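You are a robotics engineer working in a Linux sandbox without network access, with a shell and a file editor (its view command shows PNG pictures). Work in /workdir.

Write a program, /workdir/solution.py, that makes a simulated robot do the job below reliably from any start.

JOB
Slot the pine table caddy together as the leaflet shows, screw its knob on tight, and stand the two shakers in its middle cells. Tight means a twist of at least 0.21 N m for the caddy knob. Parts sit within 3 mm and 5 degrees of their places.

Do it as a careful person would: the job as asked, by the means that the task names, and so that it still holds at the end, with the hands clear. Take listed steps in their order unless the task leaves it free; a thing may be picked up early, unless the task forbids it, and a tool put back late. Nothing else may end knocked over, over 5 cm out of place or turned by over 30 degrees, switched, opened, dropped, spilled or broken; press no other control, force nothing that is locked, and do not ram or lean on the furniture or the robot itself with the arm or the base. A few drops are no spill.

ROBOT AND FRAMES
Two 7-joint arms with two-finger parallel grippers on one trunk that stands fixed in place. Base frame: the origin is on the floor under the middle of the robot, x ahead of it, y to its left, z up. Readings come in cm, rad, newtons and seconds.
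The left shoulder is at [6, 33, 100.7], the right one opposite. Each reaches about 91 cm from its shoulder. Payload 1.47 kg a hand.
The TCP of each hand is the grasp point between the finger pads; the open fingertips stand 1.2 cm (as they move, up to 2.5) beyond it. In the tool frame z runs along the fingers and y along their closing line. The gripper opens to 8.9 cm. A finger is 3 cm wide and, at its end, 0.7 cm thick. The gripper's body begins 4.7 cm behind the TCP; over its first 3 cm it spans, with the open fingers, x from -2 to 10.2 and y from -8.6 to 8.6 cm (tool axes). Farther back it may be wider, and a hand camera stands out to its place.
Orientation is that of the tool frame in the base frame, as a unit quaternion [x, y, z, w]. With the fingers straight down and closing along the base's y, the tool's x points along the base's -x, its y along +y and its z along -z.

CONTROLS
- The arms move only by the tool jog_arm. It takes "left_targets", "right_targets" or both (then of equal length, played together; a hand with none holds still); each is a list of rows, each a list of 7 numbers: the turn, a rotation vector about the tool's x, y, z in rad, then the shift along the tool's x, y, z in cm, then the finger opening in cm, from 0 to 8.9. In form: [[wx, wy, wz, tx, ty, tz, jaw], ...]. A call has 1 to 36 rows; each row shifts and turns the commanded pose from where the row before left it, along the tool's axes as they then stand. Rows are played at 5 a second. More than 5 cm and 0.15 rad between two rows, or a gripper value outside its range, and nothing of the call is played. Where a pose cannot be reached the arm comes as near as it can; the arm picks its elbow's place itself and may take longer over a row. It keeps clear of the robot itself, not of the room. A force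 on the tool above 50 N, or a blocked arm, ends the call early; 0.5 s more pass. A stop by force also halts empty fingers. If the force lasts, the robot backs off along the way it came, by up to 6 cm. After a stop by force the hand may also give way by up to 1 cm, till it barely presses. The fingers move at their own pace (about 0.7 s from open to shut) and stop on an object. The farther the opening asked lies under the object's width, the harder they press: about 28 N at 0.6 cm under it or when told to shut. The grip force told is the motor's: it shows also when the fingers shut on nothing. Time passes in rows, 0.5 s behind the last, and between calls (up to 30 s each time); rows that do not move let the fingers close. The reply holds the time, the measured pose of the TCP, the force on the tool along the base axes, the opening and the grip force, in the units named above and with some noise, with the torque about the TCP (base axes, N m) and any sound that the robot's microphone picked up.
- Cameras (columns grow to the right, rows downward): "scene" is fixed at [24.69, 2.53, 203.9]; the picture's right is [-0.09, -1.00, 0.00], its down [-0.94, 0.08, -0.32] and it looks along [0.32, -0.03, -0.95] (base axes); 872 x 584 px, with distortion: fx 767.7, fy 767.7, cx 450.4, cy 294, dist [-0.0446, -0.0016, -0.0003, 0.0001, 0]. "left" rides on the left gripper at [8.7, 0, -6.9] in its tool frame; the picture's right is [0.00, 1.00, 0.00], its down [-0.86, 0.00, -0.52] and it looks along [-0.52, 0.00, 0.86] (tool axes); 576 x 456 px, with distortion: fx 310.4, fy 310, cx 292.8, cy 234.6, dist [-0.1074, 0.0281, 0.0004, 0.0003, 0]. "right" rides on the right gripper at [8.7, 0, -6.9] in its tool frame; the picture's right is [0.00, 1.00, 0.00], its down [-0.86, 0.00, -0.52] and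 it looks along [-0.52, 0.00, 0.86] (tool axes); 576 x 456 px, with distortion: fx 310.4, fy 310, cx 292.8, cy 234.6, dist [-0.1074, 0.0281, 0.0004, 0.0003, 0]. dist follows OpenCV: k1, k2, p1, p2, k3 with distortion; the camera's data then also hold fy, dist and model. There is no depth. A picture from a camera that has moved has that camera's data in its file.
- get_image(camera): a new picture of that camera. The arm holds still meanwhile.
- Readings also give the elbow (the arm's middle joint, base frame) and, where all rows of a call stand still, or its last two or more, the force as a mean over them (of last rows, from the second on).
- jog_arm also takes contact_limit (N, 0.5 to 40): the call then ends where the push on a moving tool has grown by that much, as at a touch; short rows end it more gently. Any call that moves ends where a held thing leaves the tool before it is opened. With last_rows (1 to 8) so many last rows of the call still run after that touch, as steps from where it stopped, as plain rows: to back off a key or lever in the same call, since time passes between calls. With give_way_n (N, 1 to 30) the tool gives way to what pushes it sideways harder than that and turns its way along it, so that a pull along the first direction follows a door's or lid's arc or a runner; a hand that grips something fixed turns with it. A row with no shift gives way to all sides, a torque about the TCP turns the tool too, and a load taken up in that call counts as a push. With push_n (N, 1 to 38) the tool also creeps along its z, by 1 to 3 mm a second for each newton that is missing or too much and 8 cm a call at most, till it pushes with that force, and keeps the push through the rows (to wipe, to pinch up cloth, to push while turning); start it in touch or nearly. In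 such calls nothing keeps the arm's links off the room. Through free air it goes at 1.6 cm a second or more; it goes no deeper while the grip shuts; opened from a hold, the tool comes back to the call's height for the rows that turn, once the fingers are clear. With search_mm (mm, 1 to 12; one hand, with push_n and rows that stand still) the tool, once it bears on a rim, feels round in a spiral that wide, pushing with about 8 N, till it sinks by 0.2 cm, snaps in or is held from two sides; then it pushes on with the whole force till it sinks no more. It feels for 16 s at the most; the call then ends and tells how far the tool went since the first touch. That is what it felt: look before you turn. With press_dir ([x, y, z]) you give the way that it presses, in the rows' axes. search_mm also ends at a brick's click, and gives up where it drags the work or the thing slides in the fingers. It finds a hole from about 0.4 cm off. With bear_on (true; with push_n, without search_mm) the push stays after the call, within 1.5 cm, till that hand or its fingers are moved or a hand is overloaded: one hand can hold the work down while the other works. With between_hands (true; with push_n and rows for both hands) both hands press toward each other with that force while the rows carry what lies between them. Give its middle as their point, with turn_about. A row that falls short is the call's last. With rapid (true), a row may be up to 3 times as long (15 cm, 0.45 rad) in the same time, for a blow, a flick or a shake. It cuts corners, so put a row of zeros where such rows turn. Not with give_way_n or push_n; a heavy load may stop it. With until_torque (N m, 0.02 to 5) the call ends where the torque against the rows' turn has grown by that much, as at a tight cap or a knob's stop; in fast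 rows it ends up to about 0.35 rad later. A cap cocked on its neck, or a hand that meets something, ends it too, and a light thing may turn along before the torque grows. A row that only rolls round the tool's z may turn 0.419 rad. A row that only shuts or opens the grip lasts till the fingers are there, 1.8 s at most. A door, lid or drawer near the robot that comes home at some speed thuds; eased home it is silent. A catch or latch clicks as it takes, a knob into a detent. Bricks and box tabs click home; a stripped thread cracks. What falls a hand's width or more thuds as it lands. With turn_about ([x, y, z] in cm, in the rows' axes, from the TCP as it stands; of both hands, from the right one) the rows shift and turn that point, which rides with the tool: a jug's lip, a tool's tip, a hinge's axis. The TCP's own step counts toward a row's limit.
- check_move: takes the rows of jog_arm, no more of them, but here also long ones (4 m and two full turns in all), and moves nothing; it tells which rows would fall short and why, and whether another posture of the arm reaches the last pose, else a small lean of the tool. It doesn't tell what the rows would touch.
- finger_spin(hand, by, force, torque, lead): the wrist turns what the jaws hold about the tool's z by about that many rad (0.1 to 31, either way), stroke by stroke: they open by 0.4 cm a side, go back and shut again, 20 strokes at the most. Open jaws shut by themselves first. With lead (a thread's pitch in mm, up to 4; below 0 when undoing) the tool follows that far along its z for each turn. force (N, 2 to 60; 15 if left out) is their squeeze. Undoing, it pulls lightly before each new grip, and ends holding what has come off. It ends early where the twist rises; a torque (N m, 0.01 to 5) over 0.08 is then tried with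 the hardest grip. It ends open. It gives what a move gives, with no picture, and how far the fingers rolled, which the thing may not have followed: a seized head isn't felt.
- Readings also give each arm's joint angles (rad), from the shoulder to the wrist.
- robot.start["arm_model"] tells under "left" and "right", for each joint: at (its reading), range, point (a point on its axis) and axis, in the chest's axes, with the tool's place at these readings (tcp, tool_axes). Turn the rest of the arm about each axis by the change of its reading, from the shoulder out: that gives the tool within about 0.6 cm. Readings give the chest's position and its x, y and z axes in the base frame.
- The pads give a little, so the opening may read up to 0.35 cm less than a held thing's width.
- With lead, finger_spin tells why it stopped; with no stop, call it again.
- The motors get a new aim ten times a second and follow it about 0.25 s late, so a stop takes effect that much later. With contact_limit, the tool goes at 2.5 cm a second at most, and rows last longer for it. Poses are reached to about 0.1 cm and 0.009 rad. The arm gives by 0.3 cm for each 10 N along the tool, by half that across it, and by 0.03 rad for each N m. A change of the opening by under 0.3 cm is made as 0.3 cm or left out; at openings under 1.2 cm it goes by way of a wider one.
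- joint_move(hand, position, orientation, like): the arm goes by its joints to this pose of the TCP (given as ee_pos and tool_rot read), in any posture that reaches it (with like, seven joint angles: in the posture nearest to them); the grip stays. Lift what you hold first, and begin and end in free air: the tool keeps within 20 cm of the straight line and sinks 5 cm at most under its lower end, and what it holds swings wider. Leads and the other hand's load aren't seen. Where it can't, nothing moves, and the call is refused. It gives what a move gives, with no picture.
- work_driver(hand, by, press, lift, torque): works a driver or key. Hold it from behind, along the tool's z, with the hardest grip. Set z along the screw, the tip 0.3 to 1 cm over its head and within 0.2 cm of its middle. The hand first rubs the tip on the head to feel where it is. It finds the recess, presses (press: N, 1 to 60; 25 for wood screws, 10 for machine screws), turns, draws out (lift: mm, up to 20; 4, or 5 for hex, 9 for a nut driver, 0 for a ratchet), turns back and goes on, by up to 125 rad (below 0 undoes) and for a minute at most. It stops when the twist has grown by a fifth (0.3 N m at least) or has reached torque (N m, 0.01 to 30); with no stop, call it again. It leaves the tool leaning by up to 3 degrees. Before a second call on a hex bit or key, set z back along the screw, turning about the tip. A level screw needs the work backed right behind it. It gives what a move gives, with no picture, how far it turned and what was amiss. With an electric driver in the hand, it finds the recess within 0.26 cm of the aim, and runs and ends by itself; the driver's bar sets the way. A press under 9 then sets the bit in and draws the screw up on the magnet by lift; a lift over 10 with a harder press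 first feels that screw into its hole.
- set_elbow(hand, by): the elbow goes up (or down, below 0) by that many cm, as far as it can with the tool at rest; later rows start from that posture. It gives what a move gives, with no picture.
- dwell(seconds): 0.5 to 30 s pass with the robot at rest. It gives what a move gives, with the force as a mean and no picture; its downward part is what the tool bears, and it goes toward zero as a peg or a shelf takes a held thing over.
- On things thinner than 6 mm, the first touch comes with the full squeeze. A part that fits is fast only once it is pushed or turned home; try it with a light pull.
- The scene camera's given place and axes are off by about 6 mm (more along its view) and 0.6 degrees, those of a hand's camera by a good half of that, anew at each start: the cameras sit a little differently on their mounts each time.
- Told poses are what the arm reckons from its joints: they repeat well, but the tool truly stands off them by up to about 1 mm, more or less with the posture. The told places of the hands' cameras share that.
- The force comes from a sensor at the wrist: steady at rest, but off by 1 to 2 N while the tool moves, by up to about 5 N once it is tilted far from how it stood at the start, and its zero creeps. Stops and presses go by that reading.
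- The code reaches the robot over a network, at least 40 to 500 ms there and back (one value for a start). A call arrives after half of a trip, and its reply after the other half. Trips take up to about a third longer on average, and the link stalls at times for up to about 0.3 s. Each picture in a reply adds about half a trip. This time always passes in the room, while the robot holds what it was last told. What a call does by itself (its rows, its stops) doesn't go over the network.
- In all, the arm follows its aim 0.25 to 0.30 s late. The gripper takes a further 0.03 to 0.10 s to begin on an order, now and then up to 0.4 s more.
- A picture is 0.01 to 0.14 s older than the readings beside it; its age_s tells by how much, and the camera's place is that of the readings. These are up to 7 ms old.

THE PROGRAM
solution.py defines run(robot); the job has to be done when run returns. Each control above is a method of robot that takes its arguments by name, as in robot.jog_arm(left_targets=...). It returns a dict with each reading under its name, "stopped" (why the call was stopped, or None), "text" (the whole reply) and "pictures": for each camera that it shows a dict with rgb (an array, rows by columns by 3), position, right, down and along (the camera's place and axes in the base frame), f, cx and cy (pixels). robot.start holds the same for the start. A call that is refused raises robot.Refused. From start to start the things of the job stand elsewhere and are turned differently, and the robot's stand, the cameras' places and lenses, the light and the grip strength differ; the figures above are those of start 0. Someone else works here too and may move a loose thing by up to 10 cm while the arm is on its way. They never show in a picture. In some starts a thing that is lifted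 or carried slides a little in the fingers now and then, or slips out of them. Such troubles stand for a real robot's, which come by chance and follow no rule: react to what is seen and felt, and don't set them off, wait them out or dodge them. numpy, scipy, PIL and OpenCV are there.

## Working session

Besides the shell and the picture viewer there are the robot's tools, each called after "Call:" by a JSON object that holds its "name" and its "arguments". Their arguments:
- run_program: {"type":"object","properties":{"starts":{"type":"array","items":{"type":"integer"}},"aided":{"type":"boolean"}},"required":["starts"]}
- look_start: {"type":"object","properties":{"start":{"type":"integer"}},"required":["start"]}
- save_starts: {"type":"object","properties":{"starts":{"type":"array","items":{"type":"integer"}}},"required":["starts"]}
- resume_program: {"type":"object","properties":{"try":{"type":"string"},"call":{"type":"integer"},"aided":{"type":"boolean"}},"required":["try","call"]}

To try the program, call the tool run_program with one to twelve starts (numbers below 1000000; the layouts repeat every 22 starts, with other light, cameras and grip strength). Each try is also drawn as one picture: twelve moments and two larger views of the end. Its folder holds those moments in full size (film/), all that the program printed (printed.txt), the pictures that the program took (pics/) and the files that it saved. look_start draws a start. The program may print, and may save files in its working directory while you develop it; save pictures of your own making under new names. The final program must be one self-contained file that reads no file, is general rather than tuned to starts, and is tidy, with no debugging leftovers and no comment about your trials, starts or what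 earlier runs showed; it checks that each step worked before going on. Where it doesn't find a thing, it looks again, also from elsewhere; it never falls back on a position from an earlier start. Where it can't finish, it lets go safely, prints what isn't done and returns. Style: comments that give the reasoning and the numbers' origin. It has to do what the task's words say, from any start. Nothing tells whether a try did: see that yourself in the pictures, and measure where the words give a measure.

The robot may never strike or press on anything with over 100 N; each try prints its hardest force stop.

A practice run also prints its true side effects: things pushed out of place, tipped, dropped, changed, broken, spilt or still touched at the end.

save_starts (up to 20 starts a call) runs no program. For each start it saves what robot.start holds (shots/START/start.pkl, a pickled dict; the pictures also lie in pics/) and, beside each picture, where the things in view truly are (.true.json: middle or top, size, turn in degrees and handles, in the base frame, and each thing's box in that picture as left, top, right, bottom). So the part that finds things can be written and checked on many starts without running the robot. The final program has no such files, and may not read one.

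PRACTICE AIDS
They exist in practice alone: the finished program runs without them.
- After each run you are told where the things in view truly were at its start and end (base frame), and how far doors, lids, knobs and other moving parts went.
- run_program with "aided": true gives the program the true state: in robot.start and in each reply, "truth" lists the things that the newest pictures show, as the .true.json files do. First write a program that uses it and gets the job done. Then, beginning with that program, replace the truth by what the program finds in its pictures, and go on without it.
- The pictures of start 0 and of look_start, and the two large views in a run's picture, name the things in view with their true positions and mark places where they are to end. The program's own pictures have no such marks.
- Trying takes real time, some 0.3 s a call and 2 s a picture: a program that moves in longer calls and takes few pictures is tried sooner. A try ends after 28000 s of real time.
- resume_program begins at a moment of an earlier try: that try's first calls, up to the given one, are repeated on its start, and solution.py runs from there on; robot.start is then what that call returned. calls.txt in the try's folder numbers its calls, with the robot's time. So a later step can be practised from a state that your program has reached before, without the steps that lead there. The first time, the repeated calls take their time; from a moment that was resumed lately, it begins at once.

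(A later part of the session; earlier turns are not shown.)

```bash
cd /workdir; ls src dev; wc -l src/*
```

```text
dev:
am12.py
batch.sh
build.sh
cal005.pkl
cam0.py
data.py
dbg.py
drops.py
e1.py
e2.py
e3.py
e4.py
e5.py
e6.py
e7.py
ed.py
finds.py
ikfit.py
inject.py
lib0.py
lint.py
mock.py
mont.py
moves.py
offs.py
phys.py
replay.py
sees.py
show.py
slides.py
states.py
summ.py
t1.py
t2.py
t3.py
t4.py
t5.py
tr.sh
vis.py
wrap.py

src:
00_head.py
10_geometry.py
20_parts.py
30_vision.py
40_scene.py
50_arm.py
60_crew.py
70_handling.py
80_job.py
     8 src/00_head.py
   347 src/10_geometry.py
   160 src/20_parts.py
   434 src/30_vision.py
   311 src/40_scene.py
   332 src/50_arm.py
   341 src/60_crew.py
   689 src/70_handling.py
   369 src/80_job.py
  2991 total
```

```bash
cd /workdir; cat src/00_head.py src/10_geometry.py src/20_parts.py
```

```text
"""Slots the pine table caddy together, screws its knob tight and stands the shakers in it.

The hand cameras find the parts by matching measured 3-D shapes to the edges and colours in
their pictures. For each part the program picks the arm and grip that suit both where it is and
where it goes, lines it up while the other hand's camera watches from the side, lowers it by
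feel, and measures in fresh pictures that it sits in its place. After a slip or a surprise it
looks over the table again and repeats the step. Lengths are in cm, angles in rad.
"""
import collections
import contextlib
import functools
import itertools

import cv2
import numpy as np
from scipy.spatial import cKDTree
from scipy.spatial.distance import cdist
from scipy.spatial.transform import Rotation

EX, EY, EZ = np.eye(3)
DEG = np.pi / 180
norm = np.linalg.norm


class Trouble(Exception):
    """A step did not work out; the text says what was seen or felt."""


# ---------------------------------------------------------------- poses

def vec(*v):
    return np.array(v, float)


def unit(v):
    return v / np.maximum(norm(v, axis=-1, keepdims=True), 1e-12)


def rot(w):
    """Rotation matrix of a rotation vector."""
    return cv2.Rodrigues(np.array(w, float))[0]


def rotvec(R):
    return Rotation.from_matrix(R).as_rotvec()


def spin(yaw):
    return rot(EZ * yaw)


def wrap(angle, period=2 * np.pi):
    return (angle + period / 2) % period - period / 2


def dot(a, b):
    return (a * b).sum(-1)


def square_to(v, axis):
    """The direction of the part of v that is square to an axis."""
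    return unit(v - axis * dot(v, axis)[..., None])


def heading(v):
    return np.arctan2(v[..., 1], v[..., 0])


def angle_about(axis, a, b):
    return np.arctan2(dot(axis, np.cross(a, b)), dot(a, b))


def angle_between(a, b):
    return np.arctan2(norm(np.cross(a, b)), np.dot(a, b))


def swing(a, b):
    """The smallest rotation that takes direction a to direction b."""
    return rot(unit(np.cross(a, b)) * angle_between(a, b))


def tool_axes(yaw, tilt=0.0):
    """Fingers down, camera toward `yaw`, then the fingers swung by `tilt` toward `yaw`."""
    return spin(yaw) @ rot(-EY * tilt) @ np.diag([1.0, -1.0, -1.0])


class Frame:
    """A rigid pose, given in its parent's axes (the base frame if it has none)."""

    pivot = np.zeros(3)     # the point, in its own axes, about which it is turned

    def __init__(self, t=(0, 0, 0), R=np.eye(3), parent=None):
        self.t, self.R, self.parent = np.array(t, float), np.array(R, float), parent

    def __matmul__(self, other):
        return Frame(self.t + self.R @ other.t, self.R @ other.R)

    def inverse(self):
        return Frame(-self.R.T @ self.t, self.R.T)

    def world(self):
        return self.parent.world() @ self if self.parent else Frame(self.t, self.R)

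    def chain(self):
        return [self] + (self.parent.chain() if self.parent else [])

    def put(self, pose, parent=None):
        """Take the given base-frame pose, and from now on ride with `parent`."""
        own = parent.world().inverse() @ pose if parent else pose
        self.t, self.R, self.parent = own.t.copy(), own.R.copy(), parent

    def nudge(self, d):
        """Shift by d[:3] and turn by d[3:], both in the frame's own axes."""
        pivot = self.out(self.pivot + d[:3])
        self.R = self.R @ rot(d[3:])
        self.t = pivot - self.R @ self.pivot

    def moved(self, d):
        return Frame(self.t + d, self.R)

    def toward(self, other, s):
        """The pose a share s of the way to the other."""
        return Frame(self.t + s * (other.t - self.t), self.R @ rot(s * rotvec(self.R.T @ other.R)))

    def apart(self, other):
        """Distance and angle to another pose."""
        cosine = (np.trace(self.R.T @ other.R) - 1) / 2
        return norm(other.t - self.t), np.arccos(np.clip(cosine, -1, 1))

    def offset_from(self, other):
        """The nudge that takes the other pose to this one."""
        return np.r_[other.into(self.out(self.pivot)) - self.pivot, rotvec(other.R.T @ self.R)]

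    def out(self, p):
        return np.asarray(p) @ self.R.T + self.t

    def into(self, p):
        return (np.asarray(p) - self.t) @ self.R

    def carry(self, balls):
        """Balls (x, y, z, radius) given in this frame, in the parent's axes."""
        return np.c_[self.out(balls[:, :3]), balls[:, 3]]


def poses_of(frames):
    """The frames' poses as they are now, for `put_back`."""
    return [(frame, frame.t.copy(), frame.R.copy()) for frame in frames]


def put_back(poses):
    for frame, t, R in poses:
        frame.t, frame.R = t.copy(), R.copy()


def stack(poses):
    """Many poses as one Frame of arrays, for reckoning with all of them at once."""
    return Frame([p.t for p in poses], [p.R for p in poses])


# ---------------------------------------------------------------- shapes

def rectangle(x0, x1, y0, y1):
    return [(x0, y0), (x1, y0), (x1, y1), (x0, y1)]


def circle(n):
    """Points all round the unit circle."""
    angles = np.arange(n) * 2 * np.pi / n
    return np.c_[np.cos(angles), np.sin(angles)]


def along_line(a, b, spacing, trim=0.0):
    """Evenly spread points from a to b, kept `trim` from the ends, and their direction."""
    length = norm(b - a)
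    n = max(1, int(round((length - 2 * trim) / spacing)))
    s = (np.arange(n) + 0.5) / n * max(length - 2 * trim, 0) + min(trim, length / 2)
    d = (b - a) / length
    return a + s[:, None] * d, np.tile(d, (n, 1))


def box_distance(box, points):
    """Distance to a thing's bounding box, below zero inside."""
    d = np.maximum(box.low - points, points - box.high)
    return norm(np.maximum(d, 0), axis=-1) + np.minimum(d.max(-1), 0)


class Prism:
    """An outline drawn out from `lo` to `hi` along one axis.

    `pieces` are convex outlines that together fill it; they give the solid. `holes` are
    outlines cut into the `hi` face.
    """

    def __init__(self, outline, axis, lo, hi, pieces=None, holes=()):
        self.axis, lines = axis, []
        for loop, levels in [(outline, (lo, hi))] + [(h, (hi,)) for h in holes]:
            for a, b in zip(loop, loop[1:] + loop[:1]):
                lines += [(self._point(a, w), self._point(b, w)) for w in levels]
                if len(levels) == 2:
                    lines.append((self._point(a, lo), self._point(a, hi)))
        # Short edges get closer samples: notches alone fix a board along its length.
        samples = [along_line(a, b, 0.2 if norm(b - a) < 3.5 else 0.5, 0.12)
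                   for a, b in lines]
        self.points, self.tangents = (np.vstack(s) for s in zip(*samples))
        self.solids = [self._planes(np.array(p, float), lo, hi) for p in pieces or [outline]]
        corners = np.array([self._point(p, w) for p in outline for w in (lo, hi)])
        self.low, self.high = corners.min(0), corners.max(0)
        _, kept = np.unique(np.rint(self.points / 0.8), axis=0, return_index=True)
        self.balls = np.c_[self.points[kept], np.zeros(len(kept))]

    def _point(self, p, w):
        return np.insert(np.array(p, float), self.axis, w)

    def _planes(self, loop, lo, hi):
        side = np.roll(loop, -1, 0) - loop
        normal = unit(side[:, ::-1] * [1, -1])
        normal *= np.sign(((loop - loop.mean(0)) * normal).sum(1))[:, None]
        up = np.eye(3)[self.axis]
        return (np.vstack([np.insert(normal, self.axis, 0, axis=1), up, -up]),
                np.r_[(normal * loop).sum(1), hi, -lo])

    def edges(self, _eye):
        return self.points, self.tangents

    def hides(self, eye, points):
        """Whether the solid lies between the eye and each point."""
        hidden = np.zeros(len(points), bool)
        for normals, offsets in self.solids:
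            # The solid is shrunk by 0.15 mm so that it doesn't hide its own edges.
            room = offsets - 0.015 - normals @ eye
            rate = (points - eye) @ normals.T
            s = room / np.where(np.abs(rate) < 1e-9, 1e-9, rate)
            enter = np.where(rate <= -1e-9, s, 0).max(1)
            leave = np.where(rate > -1e-9, s, 1).min(1)
            hidden |= enter < leave
        return hidden

    def distance(self, points):
        return box_distance(self, points)


def block(x0, x1, y0, y1, z0, z1):
    return Prism(rectangle(x0, x1, y0, y1), 2, z0, z1)


class Turned:
    """A body of revolution about z: (height, radius) pairs, and rings that show as edges."""

    def __init__(self, profile, rings=()):
        self.h, self.r = np.array(profile, float).T
        self.rings = rings
        self.low = vec(-self.r.max(), -self.r.max(), self.h[0])
        self.high = vec(self.r.max(), self.r.max(), self.h[-1])
        h = np.linspace(self.h[0] + 0.6 * self.r[0], self.h[-1] - 0.6 * self.r[-1], 8)
        self.balls = np.c_[0 * h, 0 * h, h, self.radius(h)]

    def radius(self, h):
        return np.interp(h, self.h, self.r)

    def band(self, h0, h1):
        """Points all round between two heights, with their outward directions."""
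        h = np.repeat(np.linspace(h0, h1, 5), 16)
        out = np.tile(np.c_[circle(16), np.zeros(16)], (5, 1))
        slope = (self.radius(h + 0.04) - self.radius(h - 0.04)) / 0.08
        return (out * self.radius(h)[:, None] + EZ * h[:, None], unit(out - EZ * slope[:, None]))

    def edges(self, eye):
        points, tangents = [np.zeros((0, 3))], [np.zeros((0, 3))]
        slopes = np.diff(self.r) / np.diff(self.h)
        bends = [(h, r, below, above) for h, r, below, above
                 in zip(self.h[1:], self.r[1:], slopes, slopes[1:]) if below > above + 0.1]
        for h, r, *sides in [*self.rings, *(b for b in bends if b[:2] not in self.rings)]:
            ring = circle(max(10, int(r * 28)))
            if sides:   # a bend shows as an outline where one of its sides faces away
                below, above = (ring @ eye[:2] > r + slope * (eye[2] - h) for slope in sides)
                ring = ring[below != above]
            points.append(np.c_[r * ring, np.full(len(ring), h)])
            tangents.append(np.c_[-ring[:, 1], ring[:, 0], np.zeros(len(ring))])
        # Between the bends, the outline is where the line of sight grazes the surface.
        h = np.arange(self.h[0] + 0.1, self.h[-1], 0.2)
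        r, slope = self.radius(h), (self.radius(h + 0.04) - self.radius(h - 0.04)) / 0.08
        c = (r + slope * (eye[2] - h)) / max(np.hypot(*eye[:2]), 1e-6)
        h, r, slope, c = (v[np.abs(c) < 0.95] for v in (h, r, slope, c))
        for side in (1, -1):
            a = heading(eye) + side * np.arccos(c)
            p = np.c_[r * np.cos(a), r * np.sin(a), h]
            points.append(p)
            tangents.append(unit(np.cross(np.c_[np.cos(a), np.sin(a), -slope], p - eye)))
        return np.vstack(points), np.vstack(tangents)

    def hides(self, eye, points):
        # Test each ray where it is nearest to the axis, and in slices along the axis.
        d = points - eye
        levels = np.linspace(self.h[0] + 0.05, self.h[-1] - 0.05, 24)
        nearest = -(d[:, :2] @ eye[:2]) / np.maximum((d[:, :2] ** 2).sum(1), 1e-9)
        s = np.c_[nearest, (levels - eye[2]) / np.where(np.abs(d[:, 2:]) < 1e-6, 1e-6, d[:, 2:])]
        p = eye + np.clip(s, 0, 1)[..., None] * d[:, None]
        return (self.distance(p) < -0.04).any(1)

    def distance(self, points):
        h = points[..., 2]
        side = np.hypot(points[..., 0], points[..., 1]) - self.radius(h)
        end = np.maximum(self.h[0] - h, h - self.h[-1])
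        return (np.hypot(np.maximum(side, 0), np.maximum(end, 0))
                + np.minimum(np.maximum(side, end), 0))


class Body(Frame):
    """A thing in the room: its shapes and where it is believed to be."""

    def __init__(self, name, shapes, t=(0, 0, 0), R=np.eye(3), parent=None, patches=()):
        super().__init__(t, R, parent)
        self.name, self.shapes = name, shapes
        self.patches = patches      # (colour, points, normals) on its surface
        self.low = np.min([s.low for s in shapes], 0)
        self.high = np.max([s.high for s in shapes], 0)
        self.pivot = (shapes[0].low + shapes[0].high) / 2
        self.balls = np.vstack([s.balls for s in shapes])   # its rough form, for keeping clear
        self.home = None            # where it belongs in the thing that it rides with
        self.play = np.zeros(6)     # how far it can move about there
        self.tipped = False         # whether it may rest at a slant

    def middle(self):
        return self.world().out(self.pivot)

    def top(self):
        return (self.world().carry(self.balls) @ vec(0, 0, 1, 1)).max()

    def edges(self, eye):
        """Points on its edges and outlines, with their directions, in the base frame."""
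        pose = self.world()
        points, tangents = map(np.vstack, zip(*(s.edges(pose.into(eye)) for s in self.shapes)))
        return pose.out(points), tangents @ pose.R.T

    def hides(self, eye, points):
        pose = self.world()
        eye, points = pose.into(eye), pose.into(points)
        # Only rays that pass through the bounding box need the exact test.
        d = points - eye
        d = np.where(np.abs(d) < 1e-9, 1e-9, d)
        a, b = (self.low - eye) / d, (self.high - eye) / d
        near = np.maximum(np.minimum(a, b).max(1), 0) < np.minimum(np.maximum(a, b).min(1), 1)
        hidden = np.zeros(len(points), bool)
        if near.any():
            hidden[near] = np.any([s.hides(eye, points[near]) for s in self.shapes], 0)
        return hidden

    def distance(self, points):
        """Distance to the body; beyond 8 cm only that to its bounding box."""
        points = self.world().into(points)
        distance = box_distance(self, points)
        near = distance < 8
        if near.any():
            distance[near] = np.min([s.distance(points[near]) for s in self.shapes], 0)
        return distance


# ---------------------------------------------------------------- the kit, measured (cm)

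FLOOR_THICK, POST_TOP = 1.4, 10.1
RAIL_AT = 6.8                       # side rails' distance from the floor's long axis
CROSS_AT = (-10.2, -3.4, 3.4, 10.2)  # cross boards' places along that axis
NOTCH, CHAMFER, TAB = 0.95, 0.25, 1.0
MAT_THICK = 1.2
SHAKER_HEIGHT = 9.6


def comb(length, notches, width, edge, root, corner):
    """The convex teeth of one notched edge of a board, from height `root` to `edge`."""
    way = np.sign(edge - root)
    ends = [-length / 2] + [x + s * width / 2 for x in notches for s in (-1, 1)] + [length / 2]
    teeth = []
    for a, b in zip(ends[::2], ends[1::2]):
        ca, cb = (corner if abs(x) == length / 2 else CHAMFER for x in (a, b))
        tooth = [(a, root), (a, edge - way * ca), (a + ca, edge),
                 (b - cb, edge), (b, edge - way * cb), (b, root)]
        teeth.append(list(dict.fromkeys(tooth)))
    return teeth


def board_shape(length, thick, lower, upper):
    """A board on edge (x along it, z up) from the teeth of its lower and upper edges."""
    bottom, top = sum(lower, []), sum(upper, [])
    z0, z1 = bottom[0][1], top[0][1]
    if bottom[0][0] > -length / 2:
        bottom = [(-length / 2, z0)] + bottom + [(length / 2, z0)]
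    else:
        bottom = bottom[1:-1]
    deep = [[(x, z + 0.1 * way * (z == root)) for x, z in tooth]
            for teeth, way, root in ((lower, 1, z0), (upper, -1, z1)) for tooth in teeth]
    web = [rectangle(-length / 2, length / 2, z0, z1)]
    return Prism(bottom + top[-2:0:-1], 1, -thick / 2, thick / 2, web + deep)


def tab(x):
    return [(x + dx, z) for dx, z in [(-1.45, TAB), (-1.45, CHAMFER), (CHAMFER - 1.45, 0),
                                      (1.45 - CHAMFER, 0), (1.45, CHAMFER), (1.45, TAB)]]


# Each part's origin is the middle of its underside.
SIDE_RAIL = [board_shape(24, 0.8, [tab(-6.8), tab(6.8)],
                         comb(24, CROSS_AT, NOTCH, 5.6, 3.3, 0.45))]
CROSS_BOARD = [board_shape(17, 0.8, comb(17, (-RAIL_AT, RAIL_AT), NOTCH, 0, 2.3, 0),
                           comb(17, (0,), 1.55, 6.0, 3.0, 0.45))]
MIDDLE_RAIL = [board_shape(24, 1.4, comb(24, CROSS_AT, NOTCH, 0, 3.0, 0),
                           comb(24, (), 0, 7.2, 5.0, 0.45)),
               Turned([(7.1, 0.0), (7.2, 0.0)], [(7.2, 0.4)])]
FLOOR = [Prism(rectangle(-12, 12, -8.5, 8.5), 2, 0, FLOOR_THICK,
               holes=[rectangle(x - 1.525, x + 1.525, y - NOTCH / 2, y + NOTCH / 2)
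                      for x in (-6.8, 6.8) for y in (-RAIL_AT, RAIL_AT)]),
         Turned([(FLOOR_THICK, 0.3), (POST_TOP, 0.3)])]
MAT = [block(-16.5, 16.5, -36, 36, -MAT_THICK, 0)]    # origin in its top
SHAKER = [Turned([(0, 1.83), (0.3, 1.98), (4.9, 1.95), (8.0, 1.7), (9.05, 1.74), (9.6, 1.2)],
                 [(0, 1.83), (7.95, 1.72), (9.05, 1.74), (9.6, 1.2)])]
KNOB = [Turned([(0, 1.17), (1.8, 1.17), (1.81, 0.87), (3.5, 0.78), (4.5, 1.33), (5.8, 1.57),
                (6.7, 1.38), (7.2, 0.87)], [(0, 1.17), (1.8, 1.17), (7.2, 0.87)])]
RACK_BASE = 0.5

# Play as standard deviations (cm, rad): slots are 1.5 to 2 mm wider than the boards.
RACK_PLAY = vec(0.15, 0.05, 0.02, 1 * DEG, 0.1 * DEG, 0.3 * DEG)
JOINT_PLAY = vec(0.04, 0.04, 0.02, 0.7 * DEG, 0.1 * DEG, 0.2 * DEG)


def flat_patch(colour, xs, ys, zs, normal):
    points = np.array(list(itertools.product(xs, ys, zs)), float)
    return colour, points, np.tile(normal, (len(points), 1))


def new_floor():
    slots = [x + d for x in (-6.8, 6.8) for d in (-0.8, 0, 0.8)]
    return Body("caddy floor", FLOOR, patches=[
        flat_patch("wood", (-11, -4, 4, 11), (-7.8, -3, 3, 7.8), [FLOOR_THICK], EZ),
        flat_patch("dark", slots, (-RAIL_AT, RAIL_AT), [FLOOR_THICK], EZ)])


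def new_board(name, shapes):
    length, half, height = shapes[0].high
    xs = [s * x for x in (1.6, 2.4, 4.6, 5.6, 8.0, 9.0) for s in (-1, 1) if x < length - 0.4]
    faces = [flat_patch("wood", xs, [0], [height], EZ)]
    faces += [flat_patch("wood", xs, [s * half], (2, height - 1), s * EY) for s in (-1, 1)]
    points, normals = (np.vstack([face[k] for face in faces]) for k in (1, 2))
    return Body(name, shapes, patches=[("wood", points, normals)])


def new_rack(name, length, width, boards):
    """A rack with its boards, given as (name, shapes, place across the rack)."""
    shapes = [block(-length / 2, length / 2, -width / 2, width / 2, 0, RACK_BASE)]
    for _, board, y in boards:
        for s in (-1, 1):
            rib = y + s * (board[0].high[1] + 0.3)
            shapes.append(block(-length / 2, length / 2, rib - 0.2, rib + 0.2, RACK_BASE, 2.1))
    between = [(a[2] + b[2]) / 2 for a, b in zip(boards, boards[1:])]
    base = flat_patch("grey", (-4, -2, 0, 2, 4), between, [RACK_BASE], EZ)
    rack = Body(name, shapes, patches=[base])
    parts = [new_board(part, board) for part, board, _ in boards]
    for part, (_, _, y) in zip(parts, boards):
        part.home, part.play = Frame((0, y, RACK_BASE)), RACK_PLAY
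        part.put(part.home, rack)
    return rack, parts


def new_shaker():
    """Salt and pepper look the same from above and may go into either cell."""
    lid = flat_patch("grey", (-0.9, 0, 0.9), (-0.2, 0.2), [SHAKER_HEIGHT], EZ)
    cap = (np.vstack(pair) for pair in zip(lid[1:], SHAKER[0].band(8.6, 9.5)))
    return Body("shaker", SHAKER, patches=[("spice", *SHAKER[0].band(1.5, 7)), ("grey", *cap)])


def new_knob():
    return Body("knob", KNOB, patches=[("brass", *KNOB[0].band(0.3, 1.5)),
                                       ("red", *KNOB[0].band(3.8, 6.9))])


OPEN = 8.9


def fingertip(gap):
    """How far the tips stand beyond the TCP: they swing on 5.5 cm links, from 1.2 to 2.5 cm."""
    return np.sqrt(5.5 ** 2 - (gap / 2 - 0.85) ** 2) - 3.0


@functools.lru_cache(None)
def hand_shapes(gap):
    """What a hand hides in pictures (tool frame), a little too large."""
    tip = fingertip(gap)
    shapes = [block(-3.9, 3.9, -5.2, 5.2, -27, -6.0), block(-2.2, 3.3, -4.3, 4.3, -6, -4.3)]
    for s in (1, -1):
        finger = rectangle(0, 0.9, tip - 4.3, tip + 0.1)
        link = [(0, tip - 2.6), (1.6, tip - 2.6), (5.6 - gap / 2.6, -7), (-gap / 4, -7)]
        shapes += [Prism([(s * (gap / 2 + y), z) for y, z in outline], 0, -half, half)
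                   for outline, half in ((finger, 1.6), (link, 1.5))]
    return shapes


# A hand without its fingers, as balls (x, y, z, radius) in its tool frame.
PALM = np.array([*((x, y, -5.7, 1.0) for x in (-1, 2) for y in (-3, -1, 1, 3)),      # front face
                 *((0, y, -6.7, 2.0) for y in (-2, 0, 2)),
                 *((0.3, y, -9, 2.6) for y in (-3.3, 3.3)),
                 *((0, 0, z, 4.3) for z in (-12, -15.5, -19, -22.5)),                # housing
                 *((-4.4, y, z, 1.9) for y in (-1.2, 1.2) for z in (-9.5, -12.5)),   # its side box
                 (9.4, 0, -8.1, 2.4), (6.5, 0, -11, 1.8)])                           # camera


@functools.lru_cache(None)
def hand_balls(gap):
    """The whole hand as balls: palm, fingers and their links."""
    tip, balls = fingertip(gap), list(PALM)
    for s in (1, -1):
        for back in np.arange(5) * 0.7:
            r = 0.38 + 0.06 * back
            balls += [(x, s * (gap / 2 + r), tip - 0.35 - back, r)
                      for x in np.linspace(r - 1.55, 1.55 - r, 4)]
        for y, back, r in ((1.1, 4.3, 1.1), (1.9, 5.4, 1.4), (2.7, 6.6, 1.5)):
            balls += [(x, s * (gap / 2 + y), tip - back, r) for x in (-0.5, 0.5)]
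    return np.array(balls)
```

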